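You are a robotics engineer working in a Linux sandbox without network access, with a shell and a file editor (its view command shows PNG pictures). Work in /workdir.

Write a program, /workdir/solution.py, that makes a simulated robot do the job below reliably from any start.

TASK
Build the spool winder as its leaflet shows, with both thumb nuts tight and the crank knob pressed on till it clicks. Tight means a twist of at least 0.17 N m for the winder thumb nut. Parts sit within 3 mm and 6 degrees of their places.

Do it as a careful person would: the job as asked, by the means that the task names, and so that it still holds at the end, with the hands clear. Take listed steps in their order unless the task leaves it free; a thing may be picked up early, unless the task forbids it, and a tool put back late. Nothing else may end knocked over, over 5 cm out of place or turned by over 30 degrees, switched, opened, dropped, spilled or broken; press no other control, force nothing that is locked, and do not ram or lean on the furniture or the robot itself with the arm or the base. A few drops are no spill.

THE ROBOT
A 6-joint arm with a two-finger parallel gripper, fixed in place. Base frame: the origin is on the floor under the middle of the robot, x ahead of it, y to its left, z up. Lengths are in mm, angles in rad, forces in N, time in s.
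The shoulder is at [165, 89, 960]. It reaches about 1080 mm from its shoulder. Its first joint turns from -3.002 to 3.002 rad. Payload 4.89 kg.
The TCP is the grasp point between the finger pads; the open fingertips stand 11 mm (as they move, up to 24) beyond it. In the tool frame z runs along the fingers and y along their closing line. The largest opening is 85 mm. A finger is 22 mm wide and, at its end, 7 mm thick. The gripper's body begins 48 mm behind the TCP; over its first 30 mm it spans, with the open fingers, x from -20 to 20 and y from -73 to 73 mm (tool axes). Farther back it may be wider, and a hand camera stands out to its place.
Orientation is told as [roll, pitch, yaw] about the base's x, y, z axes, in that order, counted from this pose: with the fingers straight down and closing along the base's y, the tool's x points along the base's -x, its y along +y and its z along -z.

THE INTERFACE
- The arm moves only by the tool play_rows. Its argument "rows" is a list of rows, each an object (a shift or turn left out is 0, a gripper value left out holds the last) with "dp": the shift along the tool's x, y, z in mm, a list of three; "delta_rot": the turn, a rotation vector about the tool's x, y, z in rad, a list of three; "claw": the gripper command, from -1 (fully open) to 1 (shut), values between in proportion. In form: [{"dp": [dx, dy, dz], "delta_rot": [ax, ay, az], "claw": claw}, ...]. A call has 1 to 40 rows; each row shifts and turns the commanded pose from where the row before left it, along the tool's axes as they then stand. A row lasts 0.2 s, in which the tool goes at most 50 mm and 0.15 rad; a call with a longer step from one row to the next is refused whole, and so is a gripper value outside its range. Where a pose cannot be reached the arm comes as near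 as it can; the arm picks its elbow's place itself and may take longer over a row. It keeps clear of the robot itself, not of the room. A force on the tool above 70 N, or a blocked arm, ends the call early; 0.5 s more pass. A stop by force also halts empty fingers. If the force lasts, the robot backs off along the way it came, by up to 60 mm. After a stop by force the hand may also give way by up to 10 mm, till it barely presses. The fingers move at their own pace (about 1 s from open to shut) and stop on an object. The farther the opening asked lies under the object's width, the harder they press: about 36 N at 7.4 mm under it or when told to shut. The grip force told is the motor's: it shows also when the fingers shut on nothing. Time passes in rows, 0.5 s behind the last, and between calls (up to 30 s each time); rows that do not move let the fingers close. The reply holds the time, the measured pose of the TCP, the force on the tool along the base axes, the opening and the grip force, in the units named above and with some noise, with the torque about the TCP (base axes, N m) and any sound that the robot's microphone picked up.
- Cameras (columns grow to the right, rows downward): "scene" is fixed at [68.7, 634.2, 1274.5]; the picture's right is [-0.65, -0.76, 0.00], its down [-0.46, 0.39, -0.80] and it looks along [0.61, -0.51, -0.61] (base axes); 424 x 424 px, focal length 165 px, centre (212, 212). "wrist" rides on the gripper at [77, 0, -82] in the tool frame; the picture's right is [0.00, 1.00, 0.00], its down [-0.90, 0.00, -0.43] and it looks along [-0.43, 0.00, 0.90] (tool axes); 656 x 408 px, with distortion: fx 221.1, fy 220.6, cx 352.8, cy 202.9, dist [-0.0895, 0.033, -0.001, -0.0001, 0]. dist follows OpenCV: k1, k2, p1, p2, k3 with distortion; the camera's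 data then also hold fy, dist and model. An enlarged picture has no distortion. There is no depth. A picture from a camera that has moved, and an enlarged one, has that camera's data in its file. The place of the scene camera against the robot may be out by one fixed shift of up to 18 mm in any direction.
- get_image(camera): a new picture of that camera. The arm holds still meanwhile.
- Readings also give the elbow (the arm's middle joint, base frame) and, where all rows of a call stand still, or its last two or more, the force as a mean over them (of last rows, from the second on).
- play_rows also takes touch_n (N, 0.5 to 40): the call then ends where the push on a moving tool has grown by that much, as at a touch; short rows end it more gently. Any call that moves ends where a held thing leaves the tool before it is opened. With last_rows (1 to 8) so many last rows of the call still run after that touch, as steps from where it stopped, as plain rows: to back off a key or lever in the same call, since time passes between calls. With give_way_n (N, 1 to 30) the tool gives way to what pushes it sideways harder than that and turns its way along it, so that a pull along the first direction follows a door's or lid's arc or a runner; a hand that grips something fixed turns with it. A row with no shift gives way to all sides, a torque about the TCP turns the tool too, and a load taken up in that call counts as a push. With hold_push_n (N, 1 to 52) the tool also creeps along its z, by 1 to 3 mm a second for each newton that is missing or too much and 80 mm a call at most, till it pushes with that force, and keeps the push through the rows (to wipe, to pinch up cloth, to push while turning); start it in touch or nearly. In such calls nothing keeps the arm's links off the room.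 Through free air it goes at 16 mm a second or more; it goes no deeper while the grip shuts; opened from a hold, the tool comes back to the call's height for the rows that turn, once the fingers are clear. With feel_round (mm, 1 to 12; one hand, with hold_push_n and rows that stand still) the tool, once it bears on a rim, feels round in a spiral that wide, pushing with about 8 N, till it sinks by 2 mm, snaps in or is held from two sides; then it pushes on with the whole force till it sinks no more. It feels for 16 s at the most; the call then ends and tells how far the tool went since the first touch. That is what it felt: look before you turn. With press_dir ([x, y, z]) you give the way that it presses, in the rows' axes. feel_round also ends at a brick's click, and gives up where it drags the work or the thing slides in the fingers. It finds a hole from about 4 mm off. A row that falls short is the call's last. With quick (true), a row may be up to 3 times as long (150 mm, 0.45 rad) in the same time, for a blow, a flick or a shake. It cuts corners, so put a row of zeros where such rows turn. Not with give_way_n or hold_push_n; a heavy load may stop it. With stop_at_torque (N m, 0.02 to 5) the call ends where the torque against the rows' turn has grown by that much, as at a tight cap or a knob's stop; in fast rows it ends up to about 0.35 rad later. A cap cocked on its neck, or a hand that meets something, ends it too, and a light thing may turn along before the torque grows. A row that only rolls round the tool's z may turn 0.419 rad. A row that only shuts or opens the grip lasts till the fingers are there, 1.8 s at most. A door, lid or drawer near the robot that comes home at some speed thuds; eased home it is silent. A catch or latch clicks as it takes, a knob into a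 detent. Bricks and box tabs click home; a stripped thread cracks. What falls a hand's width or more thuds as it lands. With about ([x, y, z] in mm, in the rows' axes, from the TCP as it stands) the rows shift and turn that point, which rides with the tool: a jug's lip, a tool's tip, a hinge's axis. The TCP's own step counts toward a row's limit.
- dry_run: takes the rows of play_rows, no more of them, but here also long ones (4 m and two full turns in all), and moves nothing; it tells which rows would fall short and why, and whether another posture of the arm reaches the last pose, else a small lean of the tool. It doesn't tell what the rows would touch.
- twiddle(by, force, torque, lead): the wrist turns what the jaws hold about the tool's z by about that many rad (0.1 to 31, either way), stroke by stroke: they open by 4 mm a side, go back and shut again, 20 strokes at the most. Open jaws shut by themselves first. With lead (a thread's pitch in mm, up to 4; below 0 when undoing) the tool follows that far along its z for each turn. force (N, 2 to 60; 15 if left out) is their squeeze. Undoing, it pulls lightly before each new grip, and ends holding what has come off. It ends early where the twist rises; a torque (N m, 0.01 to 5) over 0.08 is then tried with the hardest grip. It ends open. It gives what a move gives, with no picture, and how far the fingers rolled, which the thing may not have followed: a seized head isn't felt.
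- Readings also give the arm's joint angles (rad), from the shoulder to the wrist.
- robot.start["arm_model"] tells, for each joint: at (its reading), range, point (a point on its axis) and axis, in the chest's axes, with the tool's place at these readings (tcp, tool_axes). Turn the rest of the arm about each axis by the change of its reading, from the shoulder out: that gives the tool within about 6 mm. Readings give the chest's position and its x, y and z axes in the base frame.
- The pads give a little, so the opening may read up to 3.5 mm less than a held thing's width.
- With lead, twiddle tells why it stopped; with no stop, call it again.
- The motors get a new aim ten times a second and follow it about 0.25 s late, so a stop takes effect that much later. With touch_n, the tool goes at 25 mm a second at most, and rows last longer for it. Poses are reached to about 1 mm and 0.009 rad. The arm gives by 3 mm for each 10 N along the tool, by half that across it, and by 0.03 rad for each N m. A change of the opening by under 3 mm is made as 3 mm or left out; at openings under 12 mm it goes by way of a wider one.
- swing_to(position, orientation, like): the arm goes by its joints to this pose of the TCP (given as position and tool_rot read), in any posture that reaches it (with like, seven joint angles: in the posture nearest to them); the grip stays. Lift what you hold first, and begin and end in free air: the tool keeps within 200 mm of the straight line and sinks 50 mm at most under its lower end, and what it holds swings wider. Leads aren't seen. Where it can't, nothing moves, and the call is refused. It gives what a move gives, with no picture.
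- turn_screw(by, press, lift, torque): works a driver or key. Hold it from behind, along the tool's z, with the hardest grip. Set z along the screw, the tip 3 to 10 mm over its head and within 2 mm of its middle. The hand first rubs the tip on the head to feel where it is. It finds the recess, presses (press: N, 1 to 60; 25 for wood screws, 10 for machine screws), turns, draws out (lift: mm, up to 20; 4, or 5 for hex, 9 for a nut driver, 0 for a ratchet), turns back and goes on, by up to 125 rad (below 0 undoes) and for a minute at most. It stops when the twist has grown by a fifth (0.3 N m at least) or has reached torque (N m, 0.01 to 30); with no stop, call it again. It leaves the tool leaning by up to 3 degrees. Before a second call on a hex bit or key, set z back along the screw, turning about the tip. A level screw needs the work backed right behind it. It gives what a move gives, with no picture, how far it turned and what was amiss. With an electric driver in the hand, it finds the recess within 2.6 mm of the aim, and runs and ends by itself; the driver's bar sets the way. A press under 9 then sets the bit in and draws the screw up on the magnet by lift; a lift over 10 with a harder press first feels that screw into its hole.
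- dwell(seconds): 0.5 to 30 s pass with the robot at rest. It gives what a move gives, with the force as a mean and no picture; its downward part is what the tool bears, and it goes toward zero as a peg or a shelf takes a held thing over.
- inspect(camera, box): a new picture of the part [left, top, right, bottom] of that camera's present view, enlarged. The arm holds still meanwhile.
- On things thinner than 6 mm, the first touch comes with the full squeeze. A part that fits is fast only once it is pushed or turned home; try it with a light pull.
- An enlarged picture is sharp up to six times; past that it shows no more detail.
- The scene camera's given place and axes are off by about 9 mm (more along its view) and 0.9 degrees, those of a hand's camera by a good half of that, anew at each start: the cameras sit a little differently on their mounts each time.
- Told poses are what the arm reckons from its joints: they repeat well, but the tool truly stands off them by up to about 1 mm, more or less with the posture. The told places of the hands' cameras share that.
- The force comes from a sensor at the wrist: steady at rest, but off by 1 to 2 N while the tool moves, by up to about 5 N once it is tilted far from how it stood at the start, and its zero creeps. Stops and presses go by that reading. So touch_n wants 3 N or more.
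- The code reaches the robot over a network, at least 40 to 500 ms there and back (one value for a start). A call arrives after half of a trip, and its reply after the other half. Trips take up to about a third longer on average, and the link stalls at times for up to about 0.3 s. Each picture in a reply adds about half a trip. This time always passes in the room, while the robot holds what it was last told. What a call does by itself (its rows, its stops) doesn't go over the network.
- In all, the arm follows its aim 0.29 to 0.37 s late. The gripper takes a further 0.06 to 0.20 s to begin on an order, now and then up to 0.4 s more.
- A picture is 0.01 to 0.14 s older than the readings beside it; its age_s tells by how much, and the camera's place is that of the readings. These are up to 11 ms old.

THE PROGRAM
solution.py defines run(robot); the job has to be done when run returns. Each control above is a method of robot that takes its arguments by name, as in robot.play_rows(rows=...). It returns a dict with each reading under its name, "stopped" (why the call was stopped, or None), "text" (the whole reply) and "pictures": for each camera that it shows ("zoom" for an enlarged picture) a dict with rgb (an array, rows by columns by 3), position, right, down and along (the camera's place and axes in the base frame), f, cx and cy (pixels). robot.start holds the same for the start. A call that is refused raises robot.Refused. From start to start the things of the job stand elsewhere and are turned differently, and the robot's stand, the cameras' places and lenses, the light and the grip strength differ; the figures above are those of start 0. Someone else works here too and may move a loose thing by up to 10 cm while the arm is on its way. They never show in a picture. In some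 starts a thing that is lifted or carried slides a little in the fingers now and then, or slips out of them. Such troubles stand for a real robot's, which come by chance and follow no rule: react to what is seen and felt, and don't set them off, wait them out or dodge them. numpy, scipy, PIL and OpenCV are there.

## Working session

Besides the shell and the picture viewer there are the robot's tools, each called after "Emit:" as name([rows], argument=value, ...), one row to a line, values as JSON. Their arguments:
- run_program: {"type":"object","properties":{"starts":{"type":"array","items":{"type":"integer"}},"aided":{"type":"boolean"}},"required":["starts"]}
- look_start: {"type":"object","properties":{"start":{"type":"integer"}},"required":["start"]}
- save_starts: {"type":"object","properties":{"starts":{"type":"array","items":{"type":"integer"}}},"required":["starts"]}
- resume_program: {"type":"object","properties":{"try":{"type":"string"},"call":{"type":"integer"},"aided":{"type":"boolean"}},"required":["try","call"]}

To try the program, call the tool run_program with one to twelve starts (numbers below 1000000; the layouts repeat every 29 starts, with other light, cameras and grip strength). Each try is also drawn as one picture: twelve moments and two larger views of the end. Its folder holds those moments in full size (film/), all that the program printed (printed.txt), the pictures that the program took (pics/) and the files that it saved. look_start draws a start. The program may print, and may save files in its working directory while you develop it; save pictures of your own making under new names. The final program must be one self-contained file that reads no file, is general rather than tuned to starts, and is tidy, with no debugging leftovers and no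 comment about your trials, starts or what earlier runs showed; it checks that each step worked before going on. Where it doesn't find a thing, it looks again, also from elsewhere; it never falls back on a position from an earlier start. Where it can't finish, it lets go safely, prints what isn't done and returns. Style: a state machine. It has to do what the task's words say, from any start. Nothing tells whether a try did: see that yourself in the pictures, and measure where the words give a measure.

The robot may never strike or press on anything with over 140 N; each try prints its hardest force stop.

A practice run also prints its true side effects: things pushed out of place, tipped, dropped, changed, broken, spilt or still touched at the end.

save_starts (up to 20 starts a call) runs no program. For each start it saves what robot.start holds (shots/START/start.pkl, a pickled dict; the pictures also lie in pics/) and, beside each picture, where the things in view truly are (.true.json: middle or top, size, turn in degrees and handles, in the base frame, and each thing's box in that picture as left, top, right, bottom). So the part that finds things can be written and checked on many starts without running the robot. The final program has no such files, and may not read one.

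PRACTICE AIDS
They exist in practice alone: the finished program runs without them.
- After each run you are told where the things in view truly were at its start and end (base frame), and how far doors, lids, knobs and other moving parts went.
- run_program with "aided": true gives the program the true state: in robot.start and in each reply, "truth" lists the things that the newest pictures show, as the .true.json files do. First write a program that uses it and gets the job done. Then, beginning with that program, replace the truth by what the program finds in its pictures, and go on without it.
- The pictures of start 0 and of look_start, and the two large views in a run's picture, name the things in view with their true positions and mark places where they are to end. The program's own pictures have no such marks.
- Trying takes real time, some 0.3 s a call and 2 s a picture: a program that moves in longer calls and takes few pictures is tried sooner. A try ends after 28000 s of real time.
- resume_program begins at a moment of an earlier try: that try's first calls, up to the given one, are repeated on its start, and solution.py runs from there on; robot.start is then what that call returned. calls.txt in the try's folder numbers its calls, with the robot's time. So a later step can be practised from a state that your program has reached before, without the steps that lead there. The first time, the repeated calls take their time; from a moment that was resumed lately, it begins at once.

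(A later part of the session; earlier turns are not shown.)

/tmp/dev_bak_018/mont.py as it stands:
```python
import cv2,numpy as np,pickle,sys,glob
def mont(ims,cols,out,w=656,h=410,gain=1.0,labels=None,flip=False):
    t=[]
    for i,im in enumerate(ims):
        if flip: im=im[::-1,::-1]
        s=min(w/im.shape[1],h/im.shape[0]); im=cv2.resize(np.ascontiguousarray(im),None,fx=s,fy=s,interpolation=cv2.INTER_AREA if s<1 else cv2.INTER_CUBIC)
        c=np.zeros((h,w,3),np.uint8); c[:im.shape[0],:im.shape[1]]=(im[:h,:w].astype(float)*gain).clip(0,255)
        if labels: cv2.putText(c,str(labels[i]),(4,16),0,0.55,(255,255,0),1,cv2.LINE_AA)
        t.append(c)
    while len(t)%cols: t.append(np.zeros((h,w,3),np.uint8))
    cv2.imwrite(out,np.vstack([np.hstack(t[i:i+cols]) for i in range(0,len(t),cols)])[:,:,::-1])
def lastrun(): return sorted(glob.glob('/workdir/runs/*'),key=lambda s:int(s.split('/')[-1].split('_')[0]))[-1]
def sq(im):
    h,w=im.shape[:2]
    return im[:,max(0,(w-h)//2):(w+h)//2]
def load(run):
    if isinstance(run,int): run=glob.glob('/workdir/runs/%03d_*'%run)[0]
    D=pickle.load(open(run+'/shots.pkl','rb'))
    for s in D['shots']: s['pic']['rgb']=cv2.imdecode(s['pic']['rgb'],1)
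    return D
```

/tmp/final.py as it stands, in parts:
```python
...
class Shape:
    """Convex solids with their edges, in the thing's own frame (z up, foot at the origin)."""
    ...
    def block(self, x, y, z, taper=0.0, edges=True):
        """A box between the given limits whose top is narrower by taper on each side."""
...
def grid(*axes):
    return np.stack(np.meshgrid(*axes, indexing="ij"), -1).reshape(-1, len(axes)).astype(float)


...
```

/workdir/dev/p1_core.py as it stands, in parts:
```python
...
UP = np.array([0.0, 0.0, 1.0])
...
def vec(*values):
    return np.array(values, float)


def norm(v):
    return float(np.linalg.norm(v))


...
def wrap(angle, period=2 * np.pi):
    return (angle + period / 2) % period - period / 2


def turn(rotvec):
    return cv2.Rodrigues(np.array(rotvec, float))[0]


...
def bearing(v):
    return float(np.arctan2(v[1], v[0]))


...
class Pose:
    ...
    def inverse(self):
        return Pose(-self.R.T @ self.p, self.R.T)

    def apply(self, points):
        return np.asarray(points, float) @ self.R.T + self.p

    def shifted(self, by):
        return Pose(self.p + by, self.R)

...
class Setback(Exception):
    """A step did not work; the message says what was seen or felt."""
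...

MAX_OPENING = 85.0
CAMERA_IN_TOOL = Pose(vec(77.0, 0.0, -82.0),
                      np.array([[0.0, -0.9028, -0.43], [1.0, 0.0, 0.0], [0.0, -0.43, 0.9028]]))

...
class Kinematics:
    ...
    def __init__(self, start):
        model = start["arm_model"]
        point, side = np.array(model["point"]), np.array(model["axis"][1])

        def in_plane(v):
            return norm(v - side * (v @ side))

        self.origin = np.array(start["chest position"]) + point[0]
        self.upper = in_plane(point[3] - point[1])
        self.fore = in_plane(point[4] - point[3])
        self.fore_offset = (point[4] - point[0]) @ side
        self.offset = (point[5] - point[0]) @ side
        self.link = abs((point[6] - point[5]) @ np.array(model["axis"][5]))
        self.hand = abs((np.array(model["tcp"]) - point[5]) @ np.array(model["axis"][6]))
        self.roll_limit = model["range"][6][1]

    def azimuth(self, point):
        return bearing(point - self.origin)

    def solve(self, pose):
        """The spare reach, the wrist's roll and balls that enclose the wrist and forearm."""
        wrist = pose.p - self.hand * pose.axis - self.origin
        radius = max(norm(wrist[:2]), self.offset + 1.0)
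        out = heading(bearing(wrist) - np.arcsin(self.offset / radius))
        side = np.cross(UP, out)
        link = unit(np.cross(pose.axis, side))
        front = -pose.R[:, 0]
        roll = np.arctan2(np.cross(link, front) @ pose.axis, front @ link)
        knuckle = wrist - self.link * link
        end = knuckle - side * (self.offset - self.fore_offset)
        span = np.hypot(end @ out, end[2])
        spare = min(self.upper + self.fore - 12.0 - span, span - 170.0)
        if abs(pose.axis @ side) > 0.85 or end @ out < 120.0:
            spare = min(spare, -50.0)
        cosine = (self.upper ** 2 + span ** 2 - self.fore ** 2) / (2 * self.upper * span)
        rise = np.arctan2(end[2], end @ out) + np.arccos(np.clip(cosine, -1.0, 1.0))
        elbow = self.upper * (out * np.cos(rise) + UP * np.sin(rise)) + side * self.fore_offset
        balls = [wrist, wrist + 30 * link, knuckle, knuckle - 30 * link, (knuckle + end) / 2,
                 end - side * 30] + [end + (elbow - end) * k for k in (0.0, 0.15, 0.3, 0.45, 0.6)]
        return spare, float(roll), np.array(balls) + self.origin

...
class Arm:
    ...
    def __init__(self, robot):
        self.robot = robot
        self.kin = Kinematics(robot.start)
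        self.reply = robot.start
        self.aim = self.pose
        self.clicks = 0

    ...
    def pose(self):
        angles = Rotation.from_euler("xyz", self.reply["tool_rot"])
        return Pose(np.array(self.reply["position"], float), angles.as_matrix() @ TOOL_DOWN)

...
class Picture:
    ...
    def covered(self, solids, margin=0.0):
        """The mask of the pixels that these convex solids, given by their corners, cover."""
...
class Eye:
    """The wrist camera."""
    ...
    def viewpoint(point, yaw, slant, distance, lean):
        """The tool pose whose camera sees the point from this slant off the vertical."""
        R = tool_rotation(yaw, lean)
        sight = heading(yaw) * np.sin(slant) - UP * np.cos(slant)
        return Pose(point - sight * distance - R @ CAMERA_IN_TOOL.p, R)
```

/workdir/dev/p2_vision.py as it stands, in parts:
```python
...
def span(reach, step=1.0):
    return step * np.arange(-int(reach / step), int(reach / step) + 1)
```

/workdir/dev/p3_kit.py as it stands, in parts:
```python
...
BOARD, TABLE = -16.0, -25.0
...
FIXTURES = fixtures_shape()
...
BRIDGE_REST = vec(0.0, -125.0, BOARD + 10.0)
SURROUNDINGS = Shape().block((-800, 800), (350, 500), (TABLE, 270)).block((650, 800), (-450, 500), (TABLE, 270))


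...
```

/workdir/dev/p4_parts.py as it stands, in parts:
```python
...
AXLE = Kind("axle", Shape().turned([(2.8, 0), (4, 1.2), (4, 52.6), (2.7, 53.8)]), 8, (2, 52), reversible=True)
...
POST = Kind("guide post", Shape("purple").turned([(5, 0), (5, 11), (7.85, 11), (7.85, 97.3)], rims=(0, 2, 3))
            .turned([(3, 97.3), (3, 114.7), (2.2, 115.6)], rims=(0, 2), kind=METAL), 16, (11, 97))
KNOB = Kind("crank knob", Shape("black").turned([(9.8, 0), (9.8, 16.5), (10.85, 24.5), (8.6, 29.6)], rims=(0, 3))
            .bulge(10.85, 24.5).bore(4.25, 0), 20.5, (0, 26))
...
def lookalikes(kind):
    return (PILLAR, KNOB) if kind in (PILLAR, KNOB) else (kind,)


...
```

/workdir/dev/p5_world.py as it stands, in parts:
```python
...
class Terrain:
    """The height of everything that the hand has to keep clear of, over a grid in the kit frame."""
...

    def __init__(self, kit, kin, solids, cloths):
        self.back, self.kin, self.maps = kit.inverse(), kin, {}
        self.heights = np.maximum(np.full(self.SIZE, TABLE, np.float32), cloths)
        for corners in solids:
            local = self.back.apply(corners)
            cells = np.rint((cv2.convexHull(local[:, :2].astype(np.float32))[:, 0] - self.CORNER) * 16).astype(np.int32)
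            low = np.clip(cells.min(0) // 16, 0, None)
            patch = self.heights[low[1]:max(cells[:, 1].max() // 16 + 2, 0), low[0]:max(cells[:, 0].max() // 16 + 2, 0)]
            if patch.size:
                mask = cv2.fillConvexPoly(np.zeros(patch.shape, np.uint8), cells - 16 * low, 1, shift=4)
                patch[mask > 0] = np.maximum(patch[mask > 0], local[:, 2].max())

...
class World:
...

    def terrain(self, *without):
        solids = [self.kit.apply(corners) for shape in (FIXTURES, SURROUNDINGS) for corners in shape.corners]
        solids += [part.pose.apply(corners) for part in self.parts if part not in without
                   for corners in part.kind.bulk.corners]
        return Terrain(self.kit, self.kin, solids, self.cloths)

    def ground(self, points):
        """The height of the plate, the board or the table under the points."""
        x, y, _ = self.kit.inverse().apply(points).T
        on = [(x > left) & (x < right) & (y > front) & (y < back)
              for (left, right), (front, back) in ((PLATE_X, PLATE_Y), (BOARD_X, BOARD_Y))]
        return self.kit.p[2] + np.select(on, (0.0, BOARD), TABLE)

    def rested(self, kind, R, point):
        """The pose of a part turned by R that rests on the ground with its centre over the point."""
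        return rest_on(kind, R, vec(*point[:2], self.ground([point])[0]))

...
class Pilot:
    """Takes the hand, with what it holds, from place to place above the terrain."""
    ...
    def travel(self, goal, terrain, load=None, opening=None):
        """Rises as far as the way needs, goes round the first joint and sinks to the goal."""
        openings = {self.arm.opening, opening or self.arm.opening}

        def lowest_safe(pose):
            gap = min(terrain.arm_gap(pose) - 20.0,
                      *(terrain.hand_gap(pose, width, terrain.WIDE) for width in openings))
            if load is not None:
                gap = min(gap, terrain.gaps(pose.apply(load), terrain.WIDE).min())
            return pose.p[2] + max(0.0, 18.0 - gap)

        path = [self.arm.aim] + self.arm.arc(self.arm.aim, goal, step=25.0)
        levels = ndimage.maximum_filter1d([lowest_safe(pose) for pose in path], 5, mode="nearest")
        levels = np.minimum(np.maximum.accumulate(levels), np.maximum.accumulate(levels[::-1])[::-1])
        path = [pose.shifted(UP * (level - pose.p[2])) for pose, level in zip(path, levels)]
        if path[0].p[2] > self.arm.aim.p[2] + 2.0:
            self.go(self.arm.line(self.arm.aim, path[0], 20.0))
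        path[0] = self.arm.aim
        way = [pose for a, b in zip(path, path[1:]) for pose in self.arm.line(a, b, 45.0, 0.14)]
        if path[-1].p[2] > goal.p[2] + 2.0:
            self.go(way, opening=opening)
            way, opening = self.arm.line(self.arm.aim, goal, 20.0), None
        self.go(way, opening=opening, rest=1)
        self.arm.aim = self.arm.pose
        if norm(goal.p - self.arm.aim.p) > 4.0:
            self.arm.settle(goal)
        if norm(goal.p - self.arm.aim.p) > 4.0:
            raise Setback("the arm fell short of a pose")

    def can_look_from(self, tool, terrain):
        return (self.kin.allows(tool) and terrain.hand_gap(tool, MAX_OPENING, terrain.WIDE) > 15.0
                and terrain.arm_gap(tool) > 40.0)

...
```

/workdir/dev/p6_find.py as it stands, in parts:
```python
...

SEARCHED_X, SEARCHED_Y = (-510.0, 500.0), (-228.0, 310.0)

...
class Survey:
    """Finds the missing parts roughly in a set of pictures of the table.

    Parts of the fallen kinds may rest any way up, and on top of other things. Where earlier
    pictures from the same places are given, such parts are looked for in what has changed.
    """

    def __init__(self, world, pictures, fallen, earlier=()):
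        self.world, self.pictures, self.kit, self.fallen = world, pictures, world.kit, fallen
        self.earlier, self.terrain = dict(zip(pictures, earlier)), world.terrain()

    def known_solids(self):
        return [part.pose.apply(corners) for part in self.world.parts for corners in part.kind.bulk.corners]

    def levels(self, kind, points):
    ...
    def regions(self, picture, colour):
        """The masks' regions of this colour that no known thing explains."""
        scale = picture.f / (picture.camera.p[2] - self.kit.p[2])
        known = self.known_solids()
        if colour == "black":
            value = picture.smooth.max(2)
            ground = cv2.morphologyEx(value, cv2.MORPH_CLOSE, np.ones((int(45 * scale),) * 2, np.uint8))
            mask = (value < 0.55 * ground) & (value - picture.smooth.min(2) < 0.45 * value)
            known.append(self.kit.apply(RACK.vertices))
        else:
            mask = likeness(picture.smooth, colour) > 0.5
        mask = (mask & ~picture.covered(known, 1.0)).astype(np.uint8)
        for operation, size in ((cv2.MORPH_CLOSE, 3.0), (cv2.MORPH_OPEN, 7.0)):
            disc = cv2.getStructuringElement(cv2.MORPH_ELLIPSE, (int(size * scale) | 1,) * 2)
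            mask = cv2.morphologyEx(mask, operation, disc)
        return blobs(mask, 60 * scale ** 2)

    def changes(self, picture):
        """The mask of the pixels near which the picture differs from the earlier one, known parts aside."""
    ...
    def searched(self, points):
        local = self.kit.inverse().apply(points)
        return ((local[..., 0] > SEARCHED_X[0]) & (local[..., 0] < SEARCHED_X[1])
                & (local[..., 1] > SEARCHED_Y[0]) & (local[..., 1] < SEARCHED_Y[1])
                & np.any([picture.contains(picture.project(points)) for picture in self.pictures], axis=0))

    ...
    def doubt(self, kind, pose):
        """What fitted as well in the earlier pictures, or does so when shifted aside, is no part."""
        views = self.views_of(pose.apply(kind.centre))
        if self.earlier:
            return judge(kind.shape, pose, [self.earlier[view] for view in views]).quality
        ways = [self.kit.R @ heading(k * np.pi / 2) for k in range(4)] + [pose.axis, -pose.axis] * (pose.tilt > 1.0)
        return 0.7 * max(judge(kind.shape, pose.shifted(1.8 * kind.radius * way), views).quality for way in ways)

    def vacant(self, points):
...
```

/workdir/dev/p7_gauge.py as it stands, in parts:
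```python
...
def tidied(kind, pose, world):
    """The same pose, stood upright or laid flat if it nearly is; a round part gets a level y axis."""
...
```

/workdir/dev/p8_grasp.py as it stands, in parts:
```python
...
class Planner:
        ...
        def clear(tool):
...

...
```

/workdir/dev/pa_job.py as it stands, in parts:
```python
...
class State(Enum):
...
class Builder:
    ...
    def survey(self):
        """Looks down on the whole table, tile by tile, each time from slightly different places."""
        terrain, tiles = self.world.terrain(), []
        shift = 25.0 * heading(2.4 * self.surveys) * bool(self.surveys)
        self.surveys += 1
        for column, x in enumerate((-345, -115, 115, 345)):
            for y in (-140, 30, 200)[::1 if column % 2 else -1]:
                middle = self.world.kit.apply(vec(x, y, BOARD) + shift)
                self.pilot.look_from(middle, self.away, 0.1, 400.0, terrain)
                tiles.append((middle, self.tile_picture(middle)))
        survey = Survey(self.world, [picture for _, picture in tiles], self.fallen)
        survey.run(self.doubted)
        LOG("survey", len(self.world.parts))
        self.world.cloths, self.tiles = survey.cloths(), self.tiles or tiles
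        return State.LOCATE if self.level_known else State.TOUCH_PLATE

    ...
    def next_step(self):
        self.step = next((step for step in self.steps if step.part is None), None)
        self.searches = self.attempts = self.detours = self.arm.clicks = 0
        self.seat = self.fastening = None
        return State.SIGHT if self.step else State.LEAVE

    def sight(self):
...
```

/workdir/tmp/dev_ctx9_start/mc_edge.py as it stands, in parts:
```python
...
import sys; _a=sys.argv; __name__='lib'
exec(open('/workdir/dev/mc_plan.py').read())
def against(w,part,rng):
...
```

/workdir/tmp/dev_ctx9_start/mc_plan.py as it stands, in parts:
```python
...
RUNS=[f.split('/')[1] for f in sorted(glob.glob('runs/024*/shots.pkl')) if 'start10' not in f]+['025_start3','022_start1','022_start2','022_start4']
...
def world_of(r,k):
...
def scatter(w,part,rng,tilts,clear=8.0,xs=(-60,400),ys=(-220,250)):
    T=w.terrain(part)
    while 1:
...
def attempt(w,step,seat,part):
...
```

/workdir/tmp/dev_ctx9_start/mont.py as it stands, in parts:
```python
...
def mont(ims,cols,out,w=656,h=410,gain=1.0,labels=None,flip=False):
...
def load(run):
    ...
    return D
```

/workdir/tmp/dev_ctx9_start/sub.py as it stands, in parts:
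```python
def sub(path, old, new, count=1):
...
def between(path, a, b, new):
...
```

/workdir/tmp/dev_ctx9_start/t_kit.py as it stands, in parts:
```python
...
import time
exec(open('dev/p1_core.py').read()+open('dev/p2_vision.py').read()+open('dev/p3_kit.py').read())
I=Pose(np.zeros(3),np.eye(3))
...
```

```bash
cd /workdir; cat > /tmp/m.py <<'EOF'
import sys; sys.path.insert(0,'/workdir/dev')
from mont import *
import glob,cv2
fs=sorted(glob.glob('/workdir/runs/034_start25/pics/*_zoom.png'),key=lambda f:int(f.split('/')[-1].split('_')[0]))
print(len(fs))
sel=fs[-8:]
mont([cv2.imread(f)[...,::-1] for f in sel]+[cv2.imread('/workdir/runs/034_start25/film/'+sorted(__import__('os').listdir('/workdir/runs/034_start25/film'))[-1])[...,::-1]],3,'/tmp/v.png',440,300,labels=[f.split('/')[-1] for f in sel]+['end'])
EOF
python3 /tmp/m.py
```

```text
293
```

View /tmp/v.png

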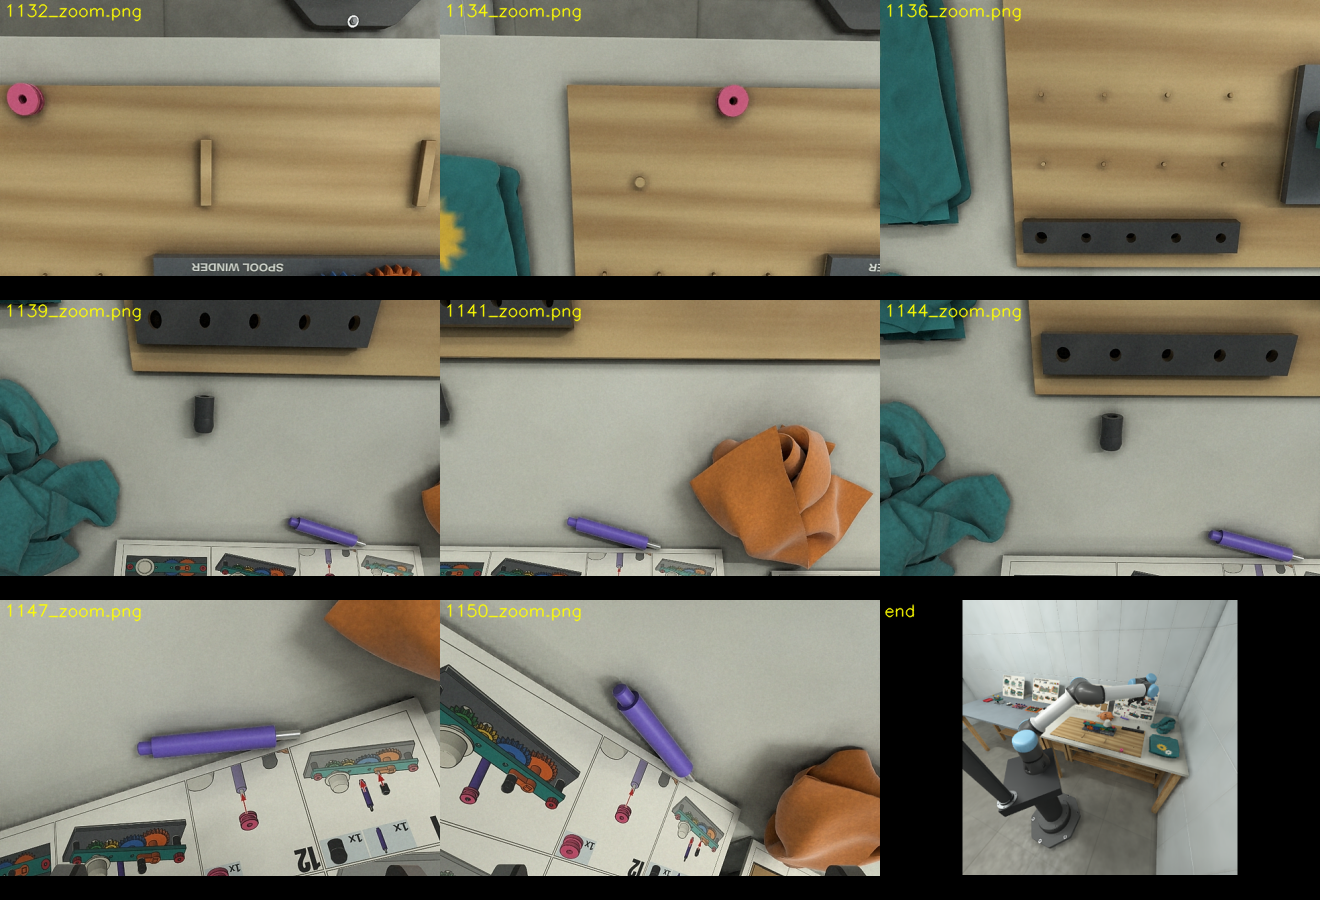

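```bash
cd /workdir; cat > /tmp/l.py <<'EOF'
exec(open('/workdir/dev/ov.py').read())
import collections
rows=collections.defaultdict(list)
for run in sorted(glob.glob('/workdir/runs/0[23][38]_start*/shots.pkl')):
    D=pickle.load(open(run,'rb'))
    if not D['kit']: continue
    kit=Pose(*D['kit']); seen={}
    for t in D['truth']:
        if any(w in t['name'] for w in ('axle','spacer','pillar','gear','crank','hub','post','roller','nut')): continue
        seen[t['name']]=t
    for n,t in seen.items():
        rows[n].append((run.split('/')[-2][4:],kit.inverse().apply(t['centre']).round().astype(int).tolist(),t.get('size'),t.get('tilt'),round(wrap(np.radians(t.get('yaw',t.get('turn',0)) or 0)-bearing(kit.R[:,0]))*57.3)))
for n,v in rows.items():
    print(n,len(v)); 
    for x in sorted({str(x[1:]) for x in v})[:6]: print('   ',x)
print(t)
EOF
python3 /tmp/l.py
```

```text
winder base 5
    ([0, 13, 21], [302.0, 118.0, 74.0], 0, 0)
    ([1, 12, 21], [302.0, 118.0, 74.0], 0, 0)
    ([1, 13, 21], [302.0, 118.0, 74.0], 0, 0)
    ([1, 14, 21], [302.0, 118.0, 74.0], 0, 0)
towel 5
    ([-12, 252, 2], None, None, 45)
    ([-13, 250, 2], None, None, 45)
    ([-13, 251, 2], None, None, 0)
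    ([-14, 251, 2], None, None, 45)
    ([-14, 252, 2], None, None, 45)
box leaflet 5
    ([-248, 449, 108], [420.0, 193.0, 265.0], 0, 0)
    ([-249, 450, 108], [420.0, 193.0, 265.0], 0, 0)
    ([-250, 449, 108], [420.0, 193.0, 265.0], 0, 0)
winder leaflet 4
    ([212, 443, 108], [420.0, 193.0, 265.0], 0, 1)
    ([220, 425, 108], [420.0, 193.0, 265.0], 0, 0)
    ([241, 434, 108], [420.0, 193.0, 265.0], 0, -1)
    ([280, 408, 108], [420.0, 193.0, 265.0], 0, 1)
winder kit board 5
    ([1, -30, -14], [800.0, 340.0, 23.0], 0, 0)
    ([2, -29, -14], [800.0, 340.0, 23.0], 0, 0)
    ([2, -30, -14], [800.0, 340.0, 23.0], 0, 0)
    ([3, -30, -14], [800.0, 340.0, 23.0], 0, 0)
folded teal t-shirt 5
    ([543, -17, -15], [215.0, 244.0, 21.0], 0, -1)
    ([545, -15, -15], [215.0, 244.0, 21.0], 0, -1)
    ([545, -17, -15], [215.0, 244.0, 21.0], 0, -1)
    ([546, -17, -15], [215.0, 244.0, 21.0], 0, -1)
teal t-shirt 4
    ([559, 263, 10], None, None, 45)
    ([560, 264, 10], None, None, 45)
    ([560, 265, 10], None, None, 45)
    ([561, 264, 10], None, None, 45)
fan carrier 3
    ([-730, 150, -1], [180.0, 44.0, 48.0], 0, 90)
    ([-730, 151, -1], [180.0, 44.0, 48.0], 0, 90)
    ([-732, 150, -1], [180.0, 44.0, 48.0], 0, 90)
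{'name': 'guide roller', 'centre': [623.0, 218.0, 860.0], 'size': [26.0, 26.0, 16.0], 'yaw': -77.0, 'tilt': 0, 'foot_top_z': [852.0, 868.0]}
```

```bash
cd /workdir
cat > /tmp/e.py <<'EOF'
import sys; sys.path.insert(0,'/workdir/dev')
from sub import *
f='p1_core.py'
sub(f,'''MAX_OPENING = 85.0
''','''MAX_OPENING = 85.0
MAST = vec(-80.0, -200.0)    # the upright pole on the robot's own stand
''')
sub(f,'''        self.roll_limit = model["range"][6][1]
''','''        self.roll_limit = model["range"][6][1]
        self.declined = []
''')
sub(f,'''    def solve(self, pose):
        """The spare reach, the wrist's roll and balls that enclose the wrist and forearm."""
        wrist = pose.p - self.hand * pose.axis - self.origin
''','''    def wrist(self, pose):
        return pose.p - self.hand * pose.axis - self.origin

    def mast_gap(self, elbow, end, side):
        """How far the elbow and the forearm, which runs from there to the end, stay from the mast."""
        mast, fore = MAST - self.origin[:2], (end - elbow)[:2]
        nearest = elbow[:2] + fore * np.clip((mast - elbow[:2]) @ fore / max(fore @ fore, 1.0), 0.0, 1.0)
        joint = min(norm(mast - (elbow + side * aside)[:2]) for aside in (0.0, self.offset))
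        return min(joint - 135.0, norm(mast - nearest) - 82.0)

    def solve(self, pose):
        """The spare reach, the wrist's roll and balls that enclose the wrist and forearm."""
        wrist = self.wrist(pose)
''')
sub(f,'''        spare = min(self.upper + self.fore - 12.0 - span, span - 170.0)
        if abs(pose.axis @ side) > 0.85 or end @ out < 120.0:
            spare = min(spare, -50.0)
''','')
sub(f,'''        balls = [wrist,''','''        spare = min(self.upper + self.fore - 12.0 - span, span - 170.0, self.mast_gap(elbow, end, side))
        if (abs(pose.axis @ side) > 0.85 or end @ out < 120.0
                or any(norm(wrist - place) < 35.0 for place in self.declined)):
            spare = min(spare, -50.0)
        balls = [wrist,''')
f='p3_kit.py'
sub(f,'''SURROUNDINGS = Shape().block((-800, 800), (350, 500), (TABLE, 270)).block((650, 800), (-450, 500), (TABLE, 270))
''','''SIDE_WALL = Shape().block((650, 800), (-450, 500), (TABLE, 270))
LEAFLET_FOOT, LEAFLET_SLOPE = (305.0, 355.0), 1.4    # the leaflets lean back from a y within this range
''')
f='p5_world.py'
sub(f,'''    def __init__(self, kit, kin, solids, cloths):
        self.back, self.kin, self.maps = kit.inverse(), kin, {}
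        self.heights = np.maximum(np.full(self.SIZE, TABLE, np.float32), cloths)
''','''    def __init__(self, kit, kin, solids, cloths, leaflet_foot):
        self.back, self.kin, self.maps = kit.inverse(), kin, {}
        behind = self.CORNER[1] + np.arange(self.SIZE[0])[:, None] - leaflet_foot
        self.heights = np.maximum(cloths, TABLE + np.clip(LEAFLET_SLOPE * behind, 0.0, 295.0), dtype=np.float32)
''')
between(f,'    def terrain(self, *without):','    def ground(','''    def terrain(self, *without, leaflet_foot=LEAFLET_FOOT[0]):
        """The terrain without these parts. The leaflets are taken to stand as near as the parts allow."""
        solids = [self.kit.apply(corners) for shape in (FIXTURES, SIDE_WALL) for corners in shape.corners]
        for part in self.parts:
            _, y, z = (self.kit.inverse() @ part.pose).apply(part.kind.points).T
            leaflet_foot = max(leaflet_foot, (y - (z - TABLE) / LEAFLET_SLOPE).max())
            if part not in without:
                solids += [part.pose.apply(corners) for corners in part.kind.bulk.corners]
        return Terrain(self.kit, self.kin, solids, self.cloths, leaflet_foot)

''')
sub(f,'''            raise Setback("the arm fell short of a pose")''','''            self.kin.declined.append(self.kin.wrist(goal))
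            raise Setback("the arm fell short of a pose")''')
f='p6_find.py'
sub(f,'(-228.0, 310.0)','(-228.0, LEAFLET_FOOT[1])')
sub(f,'''    pictures from the same places are given, such parts are looked for in what has changed.
''','''    pictures from the same places are given, such parts are looked for in what has changed.
    Where a leaflet with its drawings may stand, only what has changed counts at all.
''')
sub(f,'''        self.earlier, self.terrain = dict(zip(pictures, earlier)), world.terrain()
''','''        self.earlier, self.terrain = dict(zip(pictures, earlier)), world.terrain(leaflet_foot=LEAFLET_FOOT[1])
''')
sub(f,'''        local = self.kit.inverse().apply(points)
        return ((local[..., 0] > SEARCHED_X[0]) & (local[..., 0] < SEARCHED_X[1])
                & (local[..., 1] > SEARCHED_Y[0]) & (local[..., 1] < SEARCHED_Y[1])
''','''        x, y, _ = self.kit.inverse().apply(points).T
        return ((x > SEARCHED_X[0]) & (x < SEARCHED_X[1])
                & (y > SEARCHED_Y[0]) & (y < (SEARCHED_Y[1] if self.earlier else LEAFLET_FOOT[0] + 5.0))
''')
sub(f,'''        mask = (mask & ~picture.covered(known, 1.0)).astype(np.uint8)
''','''        if self.earlier:
            strip = self.kit.apply(grid(SEARCHED_X, (LEAFLET_FOOT[0], LEAFLET_FOOT[1] + 60.0), [TABLE]))
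            mask &= ~picture.covered([strip]) | (self.changes(picture) > 0)
        mask = (mask & ~picture.covered(known, 1.0)).astype(np.uint8)
''')
f='pa_job.py'
sub(f,'(-140, 30, 200)','(-125, 55, 235)')
sub(f,'''        self.seat = self.fastening = None
        return State.SIGHT if''','''        self.seat = self.fastening = None
        self.kin.declined.clear()
        return State.SIGHT if''')
EOF
python3 /tmp/e.py; python3 dev/final.py /tmp/final.py; grep -n "SURROUNDINGS\|Terrain(" dev/*.py; cat dev/mc_plan.py | head -60; cat dev/stress.py
```

```text
2589 lines; 0 over 120
dev/p5_world.py:100:        return Terrain(self.kit, self.kin, solids, self.cloths, leaflet_foot)
# Monte Carlo of the planner: random places of a step's part in recorded worlds.  usage: mc_plan.py SEED N STEPS...
exec(open('/workdir/dev/ov.py').read())
import zlib
def LOG(*a): pass
def LOGPLAN(*a): pass
RUNS=[f.split('/')[1] for f in sorted(glob.glob('runs/024*/shots.pkl')) if 'start10' not in f]+['025_start3','022_start1','022_start2','022_start4']
SN={}
for r in RUNS:
    D=load(r); SN[r]=(D['snaps'],D['states'][-1][2])
def world_of(r,k):
    snaps,last=SN[r]; S=[s for s in snaps if s['step']==k][0]; kin=Kinematics(S['start'])
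    w=World(kin,Pose(*S['kit'])); w.parts=[Part(KINDS[n],Pose(*q),pl,me) for n,q,pl,me in S['parts']]
    w.cloths=np.frombuffer(zlib.decompress(S['cloths']),np.uint8).reshape(Terrain.SIZE).astype(np.float32)+np.float32(TABLE)
    step=leaflet()[k]; done=[p.pose.p for p in w.parts if p.placed]
    nxt=[s for s in snaps if s['step']==k+1]
    cand=[Pose(*q) for n,q,pl,_ in nxt[0]['parts'] if pl and n==step.kind.name] if nxt else [Pose(p,R) for n,p,R,pl in last if pl and n==step.kind.name]
    q=max(cand,key=lambda q:min([norm(q.p-d) for d in done]+[99]))
    seat=Pose(vec(*q.p[:2],w.kit.p[2]+step.level),w.kit.R)
    return w,step,seat
def scatter(w,part,rng,tilts,clear=8.0,xs=(-60,400),ys=(-220,250)):
    T=w.terrain(part)
    while 1:
        p=w.kit.apply([rng.uniform(*xs),rng.uniform(*ys),0]); p[2]=w.ground([p])[0]
        if norm((p-w.kin.origin)[:2])>1065: continue
        R=turn(UP*rng.uniform(0,6.28))@turn([0,rng.choice(tilts),0])@turn(UP*rng.uniform(0,6.28)*(part.kind.spin>0))
        pose=rest_on(part.kind,R,p); pts=pose.apply(part.kind.points); flat=pts*vec(1,1,0)+UP*p[2]
        if T.gaps(flat,int(clear)).min()>-0.5 and np.ptp(w.ground(pts))<0.5: return tidied(part.kind,pose,w)
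def attempt(w,step,seat,part):
    b=Builder.__new__(Builder); b.world,b.step,b.seat,b.part=w,step,seat,part; b.travel={SPACER:42,PILLAR:58,ROLLER:18}.get(step.kind,15); b.detours=0
    class G: locate=staticmethod(lambda p:True)
    b.gauge=G; out=[]
    for _ in range(6):
        b.part=part
        try:
            s=b.plan()
            if s is State.MAKE_ROOM: s=b.make_room(); out.append('room' if s is State.PICK else 'shift')
            if s is State.SHIFT:
                pl=Planner(w,part); b.grasp=next(pl.parkings(),None)
                if not b.grasp:
                    t=next(pl.pushes(),None)
                    if not t:
                        t=next(pl.drags(),None)
                        if not t: out.append('none'); continue
                        part.pose=w.rested(part.kind,part.pose.R,part.centre+t[1]/2); out.append('drag%s'%(w.kit.R.T@t[1]).round()[:2]); continue
                    part.pose=part.pose.shifted(t[1]-8*unit(t[1])); out.append('push%s'%(w.kit.R.T@t[1]).round()[:2]); continue
        except Setback: return out+['FAIL']
        if not b.parking: return out+['%.1f'%b.grasp.cost]
        b.part.pose=tidied(b.part.kind,b.grasp.place.tool@b.grasp.held,w); out.append('park%d'%np.degrees(b.part.pose.tilt))
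        if 0.05<b.part.pose.tilt<1.3: b.part.pose=rest_on(b.part.kind,w.kit.R,vec(*b.part.centre[:2],w.kit.p[2]+BOARD))
    return out+['LOOP']
if __name__=='__main__':
  rng=np.random.default_rng(int(sys.argv[1]))
  for i in range(int(sys.argv[2])):
    r=rng.choice(RUNS); k=int(rng.choice(list(map(int,sys.argv[3:])))); w,step,seat=world_of(r,k)
    part=[p for p in w.parts if not p.placed and p.kind in lookalikes(step.kind)][0]; part.kind=step.kind
    tilts={KNOB:[np.pi/2],AXLE:[np.pi/2],POST:[np.pi/2]}.get(step.kind,[0,np.pi/2] if step.kind.lies else [0])
    part.pose=scatter(w,part,rng,tilts); c=w.kit.inverse().apply(part.centre); t=time.time(); tilt=np.degrees(part.pose.tilt); d=norm((part.centre-w.kin.origin)[:2])
    rel=np.degrees(wrap(bearing(part.pose.axis)-w.kin.azimuth(part.centre))); ax=np.degrees(bearing(w.kit.R.T@part.pose.axis))
    print(r,k,step.kind.name,c.round().astype(int),'d %.0f tilt %.0f rel %.0f ax %.0f'%(d,tilt,rel,ax),*attempt(w,step,seat,part),'%.0fs'%(time.time()-t),flush=True)

def PATCH(b):
    """dev: drops parts on purpose while they are carried"""
    arm, hand = b.arm, b.hand
    rng = np.random.default_rng(int(abs(arm.pose.p.sum()) * 10) + SEED)
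    done, carry, follow = set(), hand.carry, arm.follow
    def bad_carry(height):
        k = b.steps.index(b.step)
        if k in done or k not in DROP_STEPS or rng.random() > DROP_P:
            done.add(k); return carry(height)
        done.add(k); frac = rng.uniform(0.05, 0.95)
        def bad_follow(poses, opening=None, rest=0, **o):
            poses = list(poses)
            if norm((poses[-1].p - arm.aim.p)[:2]) < 30.0:
                return follow(poses, opening, rest, **o)
            n = int(frac * len(poses)); arm.follow = follow
            if n > 2: follow(poses[:n - 2])
            follow(poses[max(n - 2, 0):n + 2], opening=min(arm.opening + 14.0, 85.0))
            follow([arm.aim] * 3, opening=0.0)
            print('DROP', k, hand.part.kind.name, b.world.kit.inverse().apply(arm.pose.p).round(0))
            return 'dropped'
        arm.follow = bad_follow
        try: carry(height)
        finally: arm.follow = follow
    hand.carry = bad_carry
    if globals().get('FAST_NUTS'):
        b.hand.tighten = lambda tool: 0.3
    give_up = b.leave
    def leave():
        if b.step is not None and b.step.part is None: print('GAVE UP at', b.steps.index(b.step), b.step.kind.name)
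        return give_up()
    b.leave = leave
```

```bash
cd /workdir; cat > dev/mc_far.py <<'EOF'
# usage: mc_far.py SEED N leaf|near
src=open('/workdir/dev/mc_plan.py').read().split("if __name__")[0]
import re
src=re.sub(r"RUNS=\[.*\n","RUNS=['033_start%d'%k for k in (37,38,39,40,41,42,43,44,45,46,47)]\n",src); exec(src)
def moved_kit(w,seat,kit):
    T=kit@w.kit.inverse()
    for p in w.parts: p.pose=T@p.pose
    w.kit=kit; return T@seat
KITS=[((392,486),0),((442,536),0),((551,137),-45),((585,244),-45),((736,107),-90),((526,-445),-135),((342,586),0),((656,243),-45)]
rng=np.random.default_rng(int(sys.argv[1]))
for i in range(int(sys.argv[2])):
    r=rng.choice(RUNS); leaf=sys.argv[3]=='leaf'
    k=int(rng.choice([1,4,10,13,17,17,18,19] if leaf else [6,7,8,9,1,4,10,16,17])); w,step,seat=world_of(r,k)
    (x,y),a=KITS[rng.integers(len(KITS) if leaf else 3)]; seat=moved_kit(w,seat,Pose(vec(x,y,w.kit.p[2]),turn(UP*np.radians(a))))
    part=[p for p in w.parts if not p.placed and p.kind in lookalikes(step.kind)][0]; part.kind=step.kind; foot=rng.uniform(311,353)
    if leaf:
        ang=rng.choice([0,np.pi])+rng.normal()*0.25
        pose=w.rested(part.kind,w.kit.R@turn(UP*ang)@turn([0,np.pi/2,0]),w.kit.apply([rng.choice([rng.uniform(-300,-130),rng.uniform(120,400)]),300,0]))
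        _,yy,zz=(w.kit.inverse()@pose).apply(part.kind.points).T
        part.pose=tidied(part.kind,pose.shifted(w.kit.R[:,1]*(foot-(yy-(zz-TABLE)/1.4).max())),w)
    else:
        tilts={KNOB:[np.pi/2],AXLE:[np.pi/2],POST:[np.pi/2]}.get(step.kind,[0,np.pi/2] if step.kind.lies else [0])
        while 1:
            part.pose=scatter(w,part,rng,tilts,xs=(-400,0),ys=(-215,-100))
            if norm((part.centre-w.kin.origin)[:2])<380: break
    c=w.kit.inverse().apply(part.centre); t=time.time(); d=norm((part.centre-w.kin.origin)[:2])
    pil=Pilot.__new__(Pilot); pil.kin,pil.eye,pil.world=w.kin,Eye,w; T=w.terrain(); az=w.kin.azimuth(part.centre)
    nv=sum(any(pil.can_look_from(Eye.viewpoint(part.centre,az+s,st,185+part.kind.radius+20+f,st+l),T) for l in (-.35,-.05)) for s,st,f in grid(span(2.4,.4),(.3,.6,.9),(0,70,140)))
    print((x,y),k,step.kind.name,c.round().astype(int),'d %.0f az %.0f views %d'%(d,np.degrees(az),nv),*attempt(w,step,seat,part),'%.0fs'%(time.time()-t),flush=True)
EOF
sed -i 's/for _ in range(6):/for _ in range(12):/' dev/mc_plan.py
export OMP_NUM_THREADS=1; (timeout 500 python3 dev/mc_far.py 1 24 leaf > /tmp/a.txt 2>&1 &  timeout 500 python3 dev/mc_far.py 2 24 near > /tmp/b.txt 2>&1; wait); cat /tmp/a.txt /tmp/b.txt | cut -c1-220
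```

```text
(342, 586) 17 guide post [-247  301  -17] d 888 az 88 views 65 shift drag[-10. -28.] park90 2.1 11s
(585, 244) 10 pillar [-209  329  -16] d 873 az 46 views 74 park90 1.8 9s
(392, 486) 18 crank knob [177 324 -14] d 957 az 58 views 34 park90 1.7 4s
(342, 586) 1 axle [-137  314  -21] d 912 az 81 views 55 4.7 3s
(656, 243) 17 guide post [-280  312  -17] d 905 az 47 views 55 shift drag[  2. -28.] shift drag[  2. -30.] park90 2.1 18s
(736, 107) 10 pillar [-222  343  -16] d 1071 az 18 views 16 shift none shift none shift none shift none shift none shift none shift none shift none shift none shift none shift none shift none LOOP 14s
(342, 586) 17 guide post [263 331 -17] d 1067 az 59 views 19 shift none shift none shift none shift none shift none shift none shift none shift none shift none shift none shift none shift none LOOP 6s
(342, 586) 19 guide roller [174 309 -12] d 1005 az 63 views 28 park90 2.5 5s
(551, 137) 18 crank knob [-154  306  -14] d 757 az 38 views 93 park90 2.1 3s
(551, 137) 17 guide post [199 298 -17] d 867 az 14 views 70 shift drag[ -7. -29.] park90 2.0 12s
(526, -445) 4 spacer [-274  338  -16] d 1024 az -29 views 23 park90 4.3 3s
(585, 244) 18 crank knob [-144  328  -14] d 874 az 41 views 74 park90 1.7 4s
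(392, 486) 19 guide roller [-264  314  -12] d 803 az 85 views 91 park90 2.5 5s
(342, 586) 18 crank knob [-182  311  -14] d 903 az 84 views 61 park90 1.7 3s
(736, 107) 13 thumb nut [297 314 -13] d 1008 az -11 views 26 park90 2.5 3s
(526, -445) 1 axle [-193  331  -21] d 997 az -33 views 29 shift none shift none shift none shift none shift none shift none shift none shift none shift none shift none shift none shift none LOOP 33s
(656, 243) 10 pillar [-259  309  -16] d 902 az 46 views 61 park90 1.8 8s
(551, 137) 19 guide roller [238 336 -12] d 921 az 13 views 50 park90 2.5 5s
(736, 107) 17 guide post [-176  317  -17] d 1032 az 16 views 24 shift none shift none shift none shift none shift none shift none shift none shift none shift none shift none shift none shift none LOOP 12s
(551, 137) 17 guide post [-247  306  -17] d 750 az 45 views 93 shift drag[  4. -30.] shift drag[  4. -30.] park90 2.1 28s
(442, 536) 17 guide post [-171  336  -17] d 897 az 76 views 59 shift drag[  2. -30.] shift drag[  2. -30.] shift none shift none shift none shift none shift none shift none shift none shift none shift none shift none LOO
(526, -445) 19 guide roller [-264  324  -12] d 1007 az -29 views 27 park90 1.9 11s
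(551, 137) 17 guide post [-211  317  -17] d 762 az 42 views 91 shift drag[ -2. -28.] shift drag[ -2. -28.] shift drag[ -2. -30.] park90 2.4 29s
(585, 244) 13 thumb nut [185 316 -13] d 942 az 21 views 38 park90 2.3 2s
(392, 486) 8 idler gear [-363 -146   -6] d 341 az 95 views 40 0.8 0s
(392, 486) 16 spool hub [-264 -155   15] d 338 az 78 views 32 0.5 0s
(442, 536) 6 crank gear [-355 -158   14] d 379 az 86 views 49 0.5 0s
(442, 536) 10 pillar [-294 -173    1] d 373 az 76 views 63 0.5 0s
(392, 486) 7 double gear [-357 -157    0] d 330 az 94 views 27 0.8 0s
(442, 536) 8 idler gear [-367 -171   -6] d 365 az 88 views 49 0.8 0s
(551, 137) 6 crank gear [-205 -127   14] d 321 az 37 views 69 0.5 0s
(551, 137) 6 crank gear [-297 -120   14] d 327 az 53 views 54 0.5 0s
(442, 536) 4 spacer [-371 -157  -10] d 379 az 88 views 65 0.7 0s
(551, 137) 9 spindle gear [-333 -139    8] d 316 az 60 views 37 0.6 0s
(442, 536) 16 spool hub [-342 -159   15] d 379 az 84 views 51 0.5 0s
(442, 536) 8 idler gear [-340 -176   -6] d 362 az 83 views 52 0.8 0s
(442, 536) 7 double gear [-350 -159    0] d 379 az 85 views 52 0.8 0s
(442, 536) 10 pillar [-380 -175   -7] d 361 az 90 views 47 1.8 3s
(551, 137) 16 spool hub [-256 -137   15] d 307 az 46 views 61 0.6 1s
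(392, 486) 4 spacer [-320 -168  -10] d 318 az 88 views 38 0.7 0s
(392, 486) 8 idler gear [-314 -155   -6] d 332 az 87 views 39 0.8 0s
(392, 486) 6 crank gear [-294 -120   14] d 368 az 84 views 48 0.5 0s
(442, 536) 8 idler gear [-354 -167   -6] d 370 az 86 views 52 0.8 0s
```

```bash
cd /workdir; ls; ls dev; ls runs | tail -20; wc -l dev/p*.py
```

```text
__pycache__
dev
pics
runs
shots
solution.py
start0
tmp
devlib.py
e3.py
final.py
inhand_data.py
inhand_fit.py
lg.sh
mc_edge.py
mc_far.py
mc_plan.py
mk.sh
model.py
mont.py
ov.py
p1_core.py
p2_vision.py
p3_kit.py
p4_parts.py
p5_world.py
p6_find.py
p7_gauge.py
p8_grasp.py
p9_hand.py
pa_job.py
resume.py
resume2.py
stress.py
sub.py
t_kit.py
t_mem.py
t_survey.py
v.py
033_start41
033_start42
033_start43
033_start44
033_start45
033_start46
033_start47
034_start20
034_start21
034_start22
034_start23
034_start24
034_start25
034_start26
034_start27
034_start28
036_start28
037_start28
038_start25
038_start4
   388 dev/p1_core.py
   383 dev/p2_vision.py
   133 dev/p3_kit.py
   119 dev/p4_parts.py
   222 dev/p5_world.py
   209 dev/p6_find.py
   194 dev/p7_gauge.py
   253 dev/p8_grasp.py
   261 dev/p9_hand.py
   451 dev/pa_job.py
  2613 total
```

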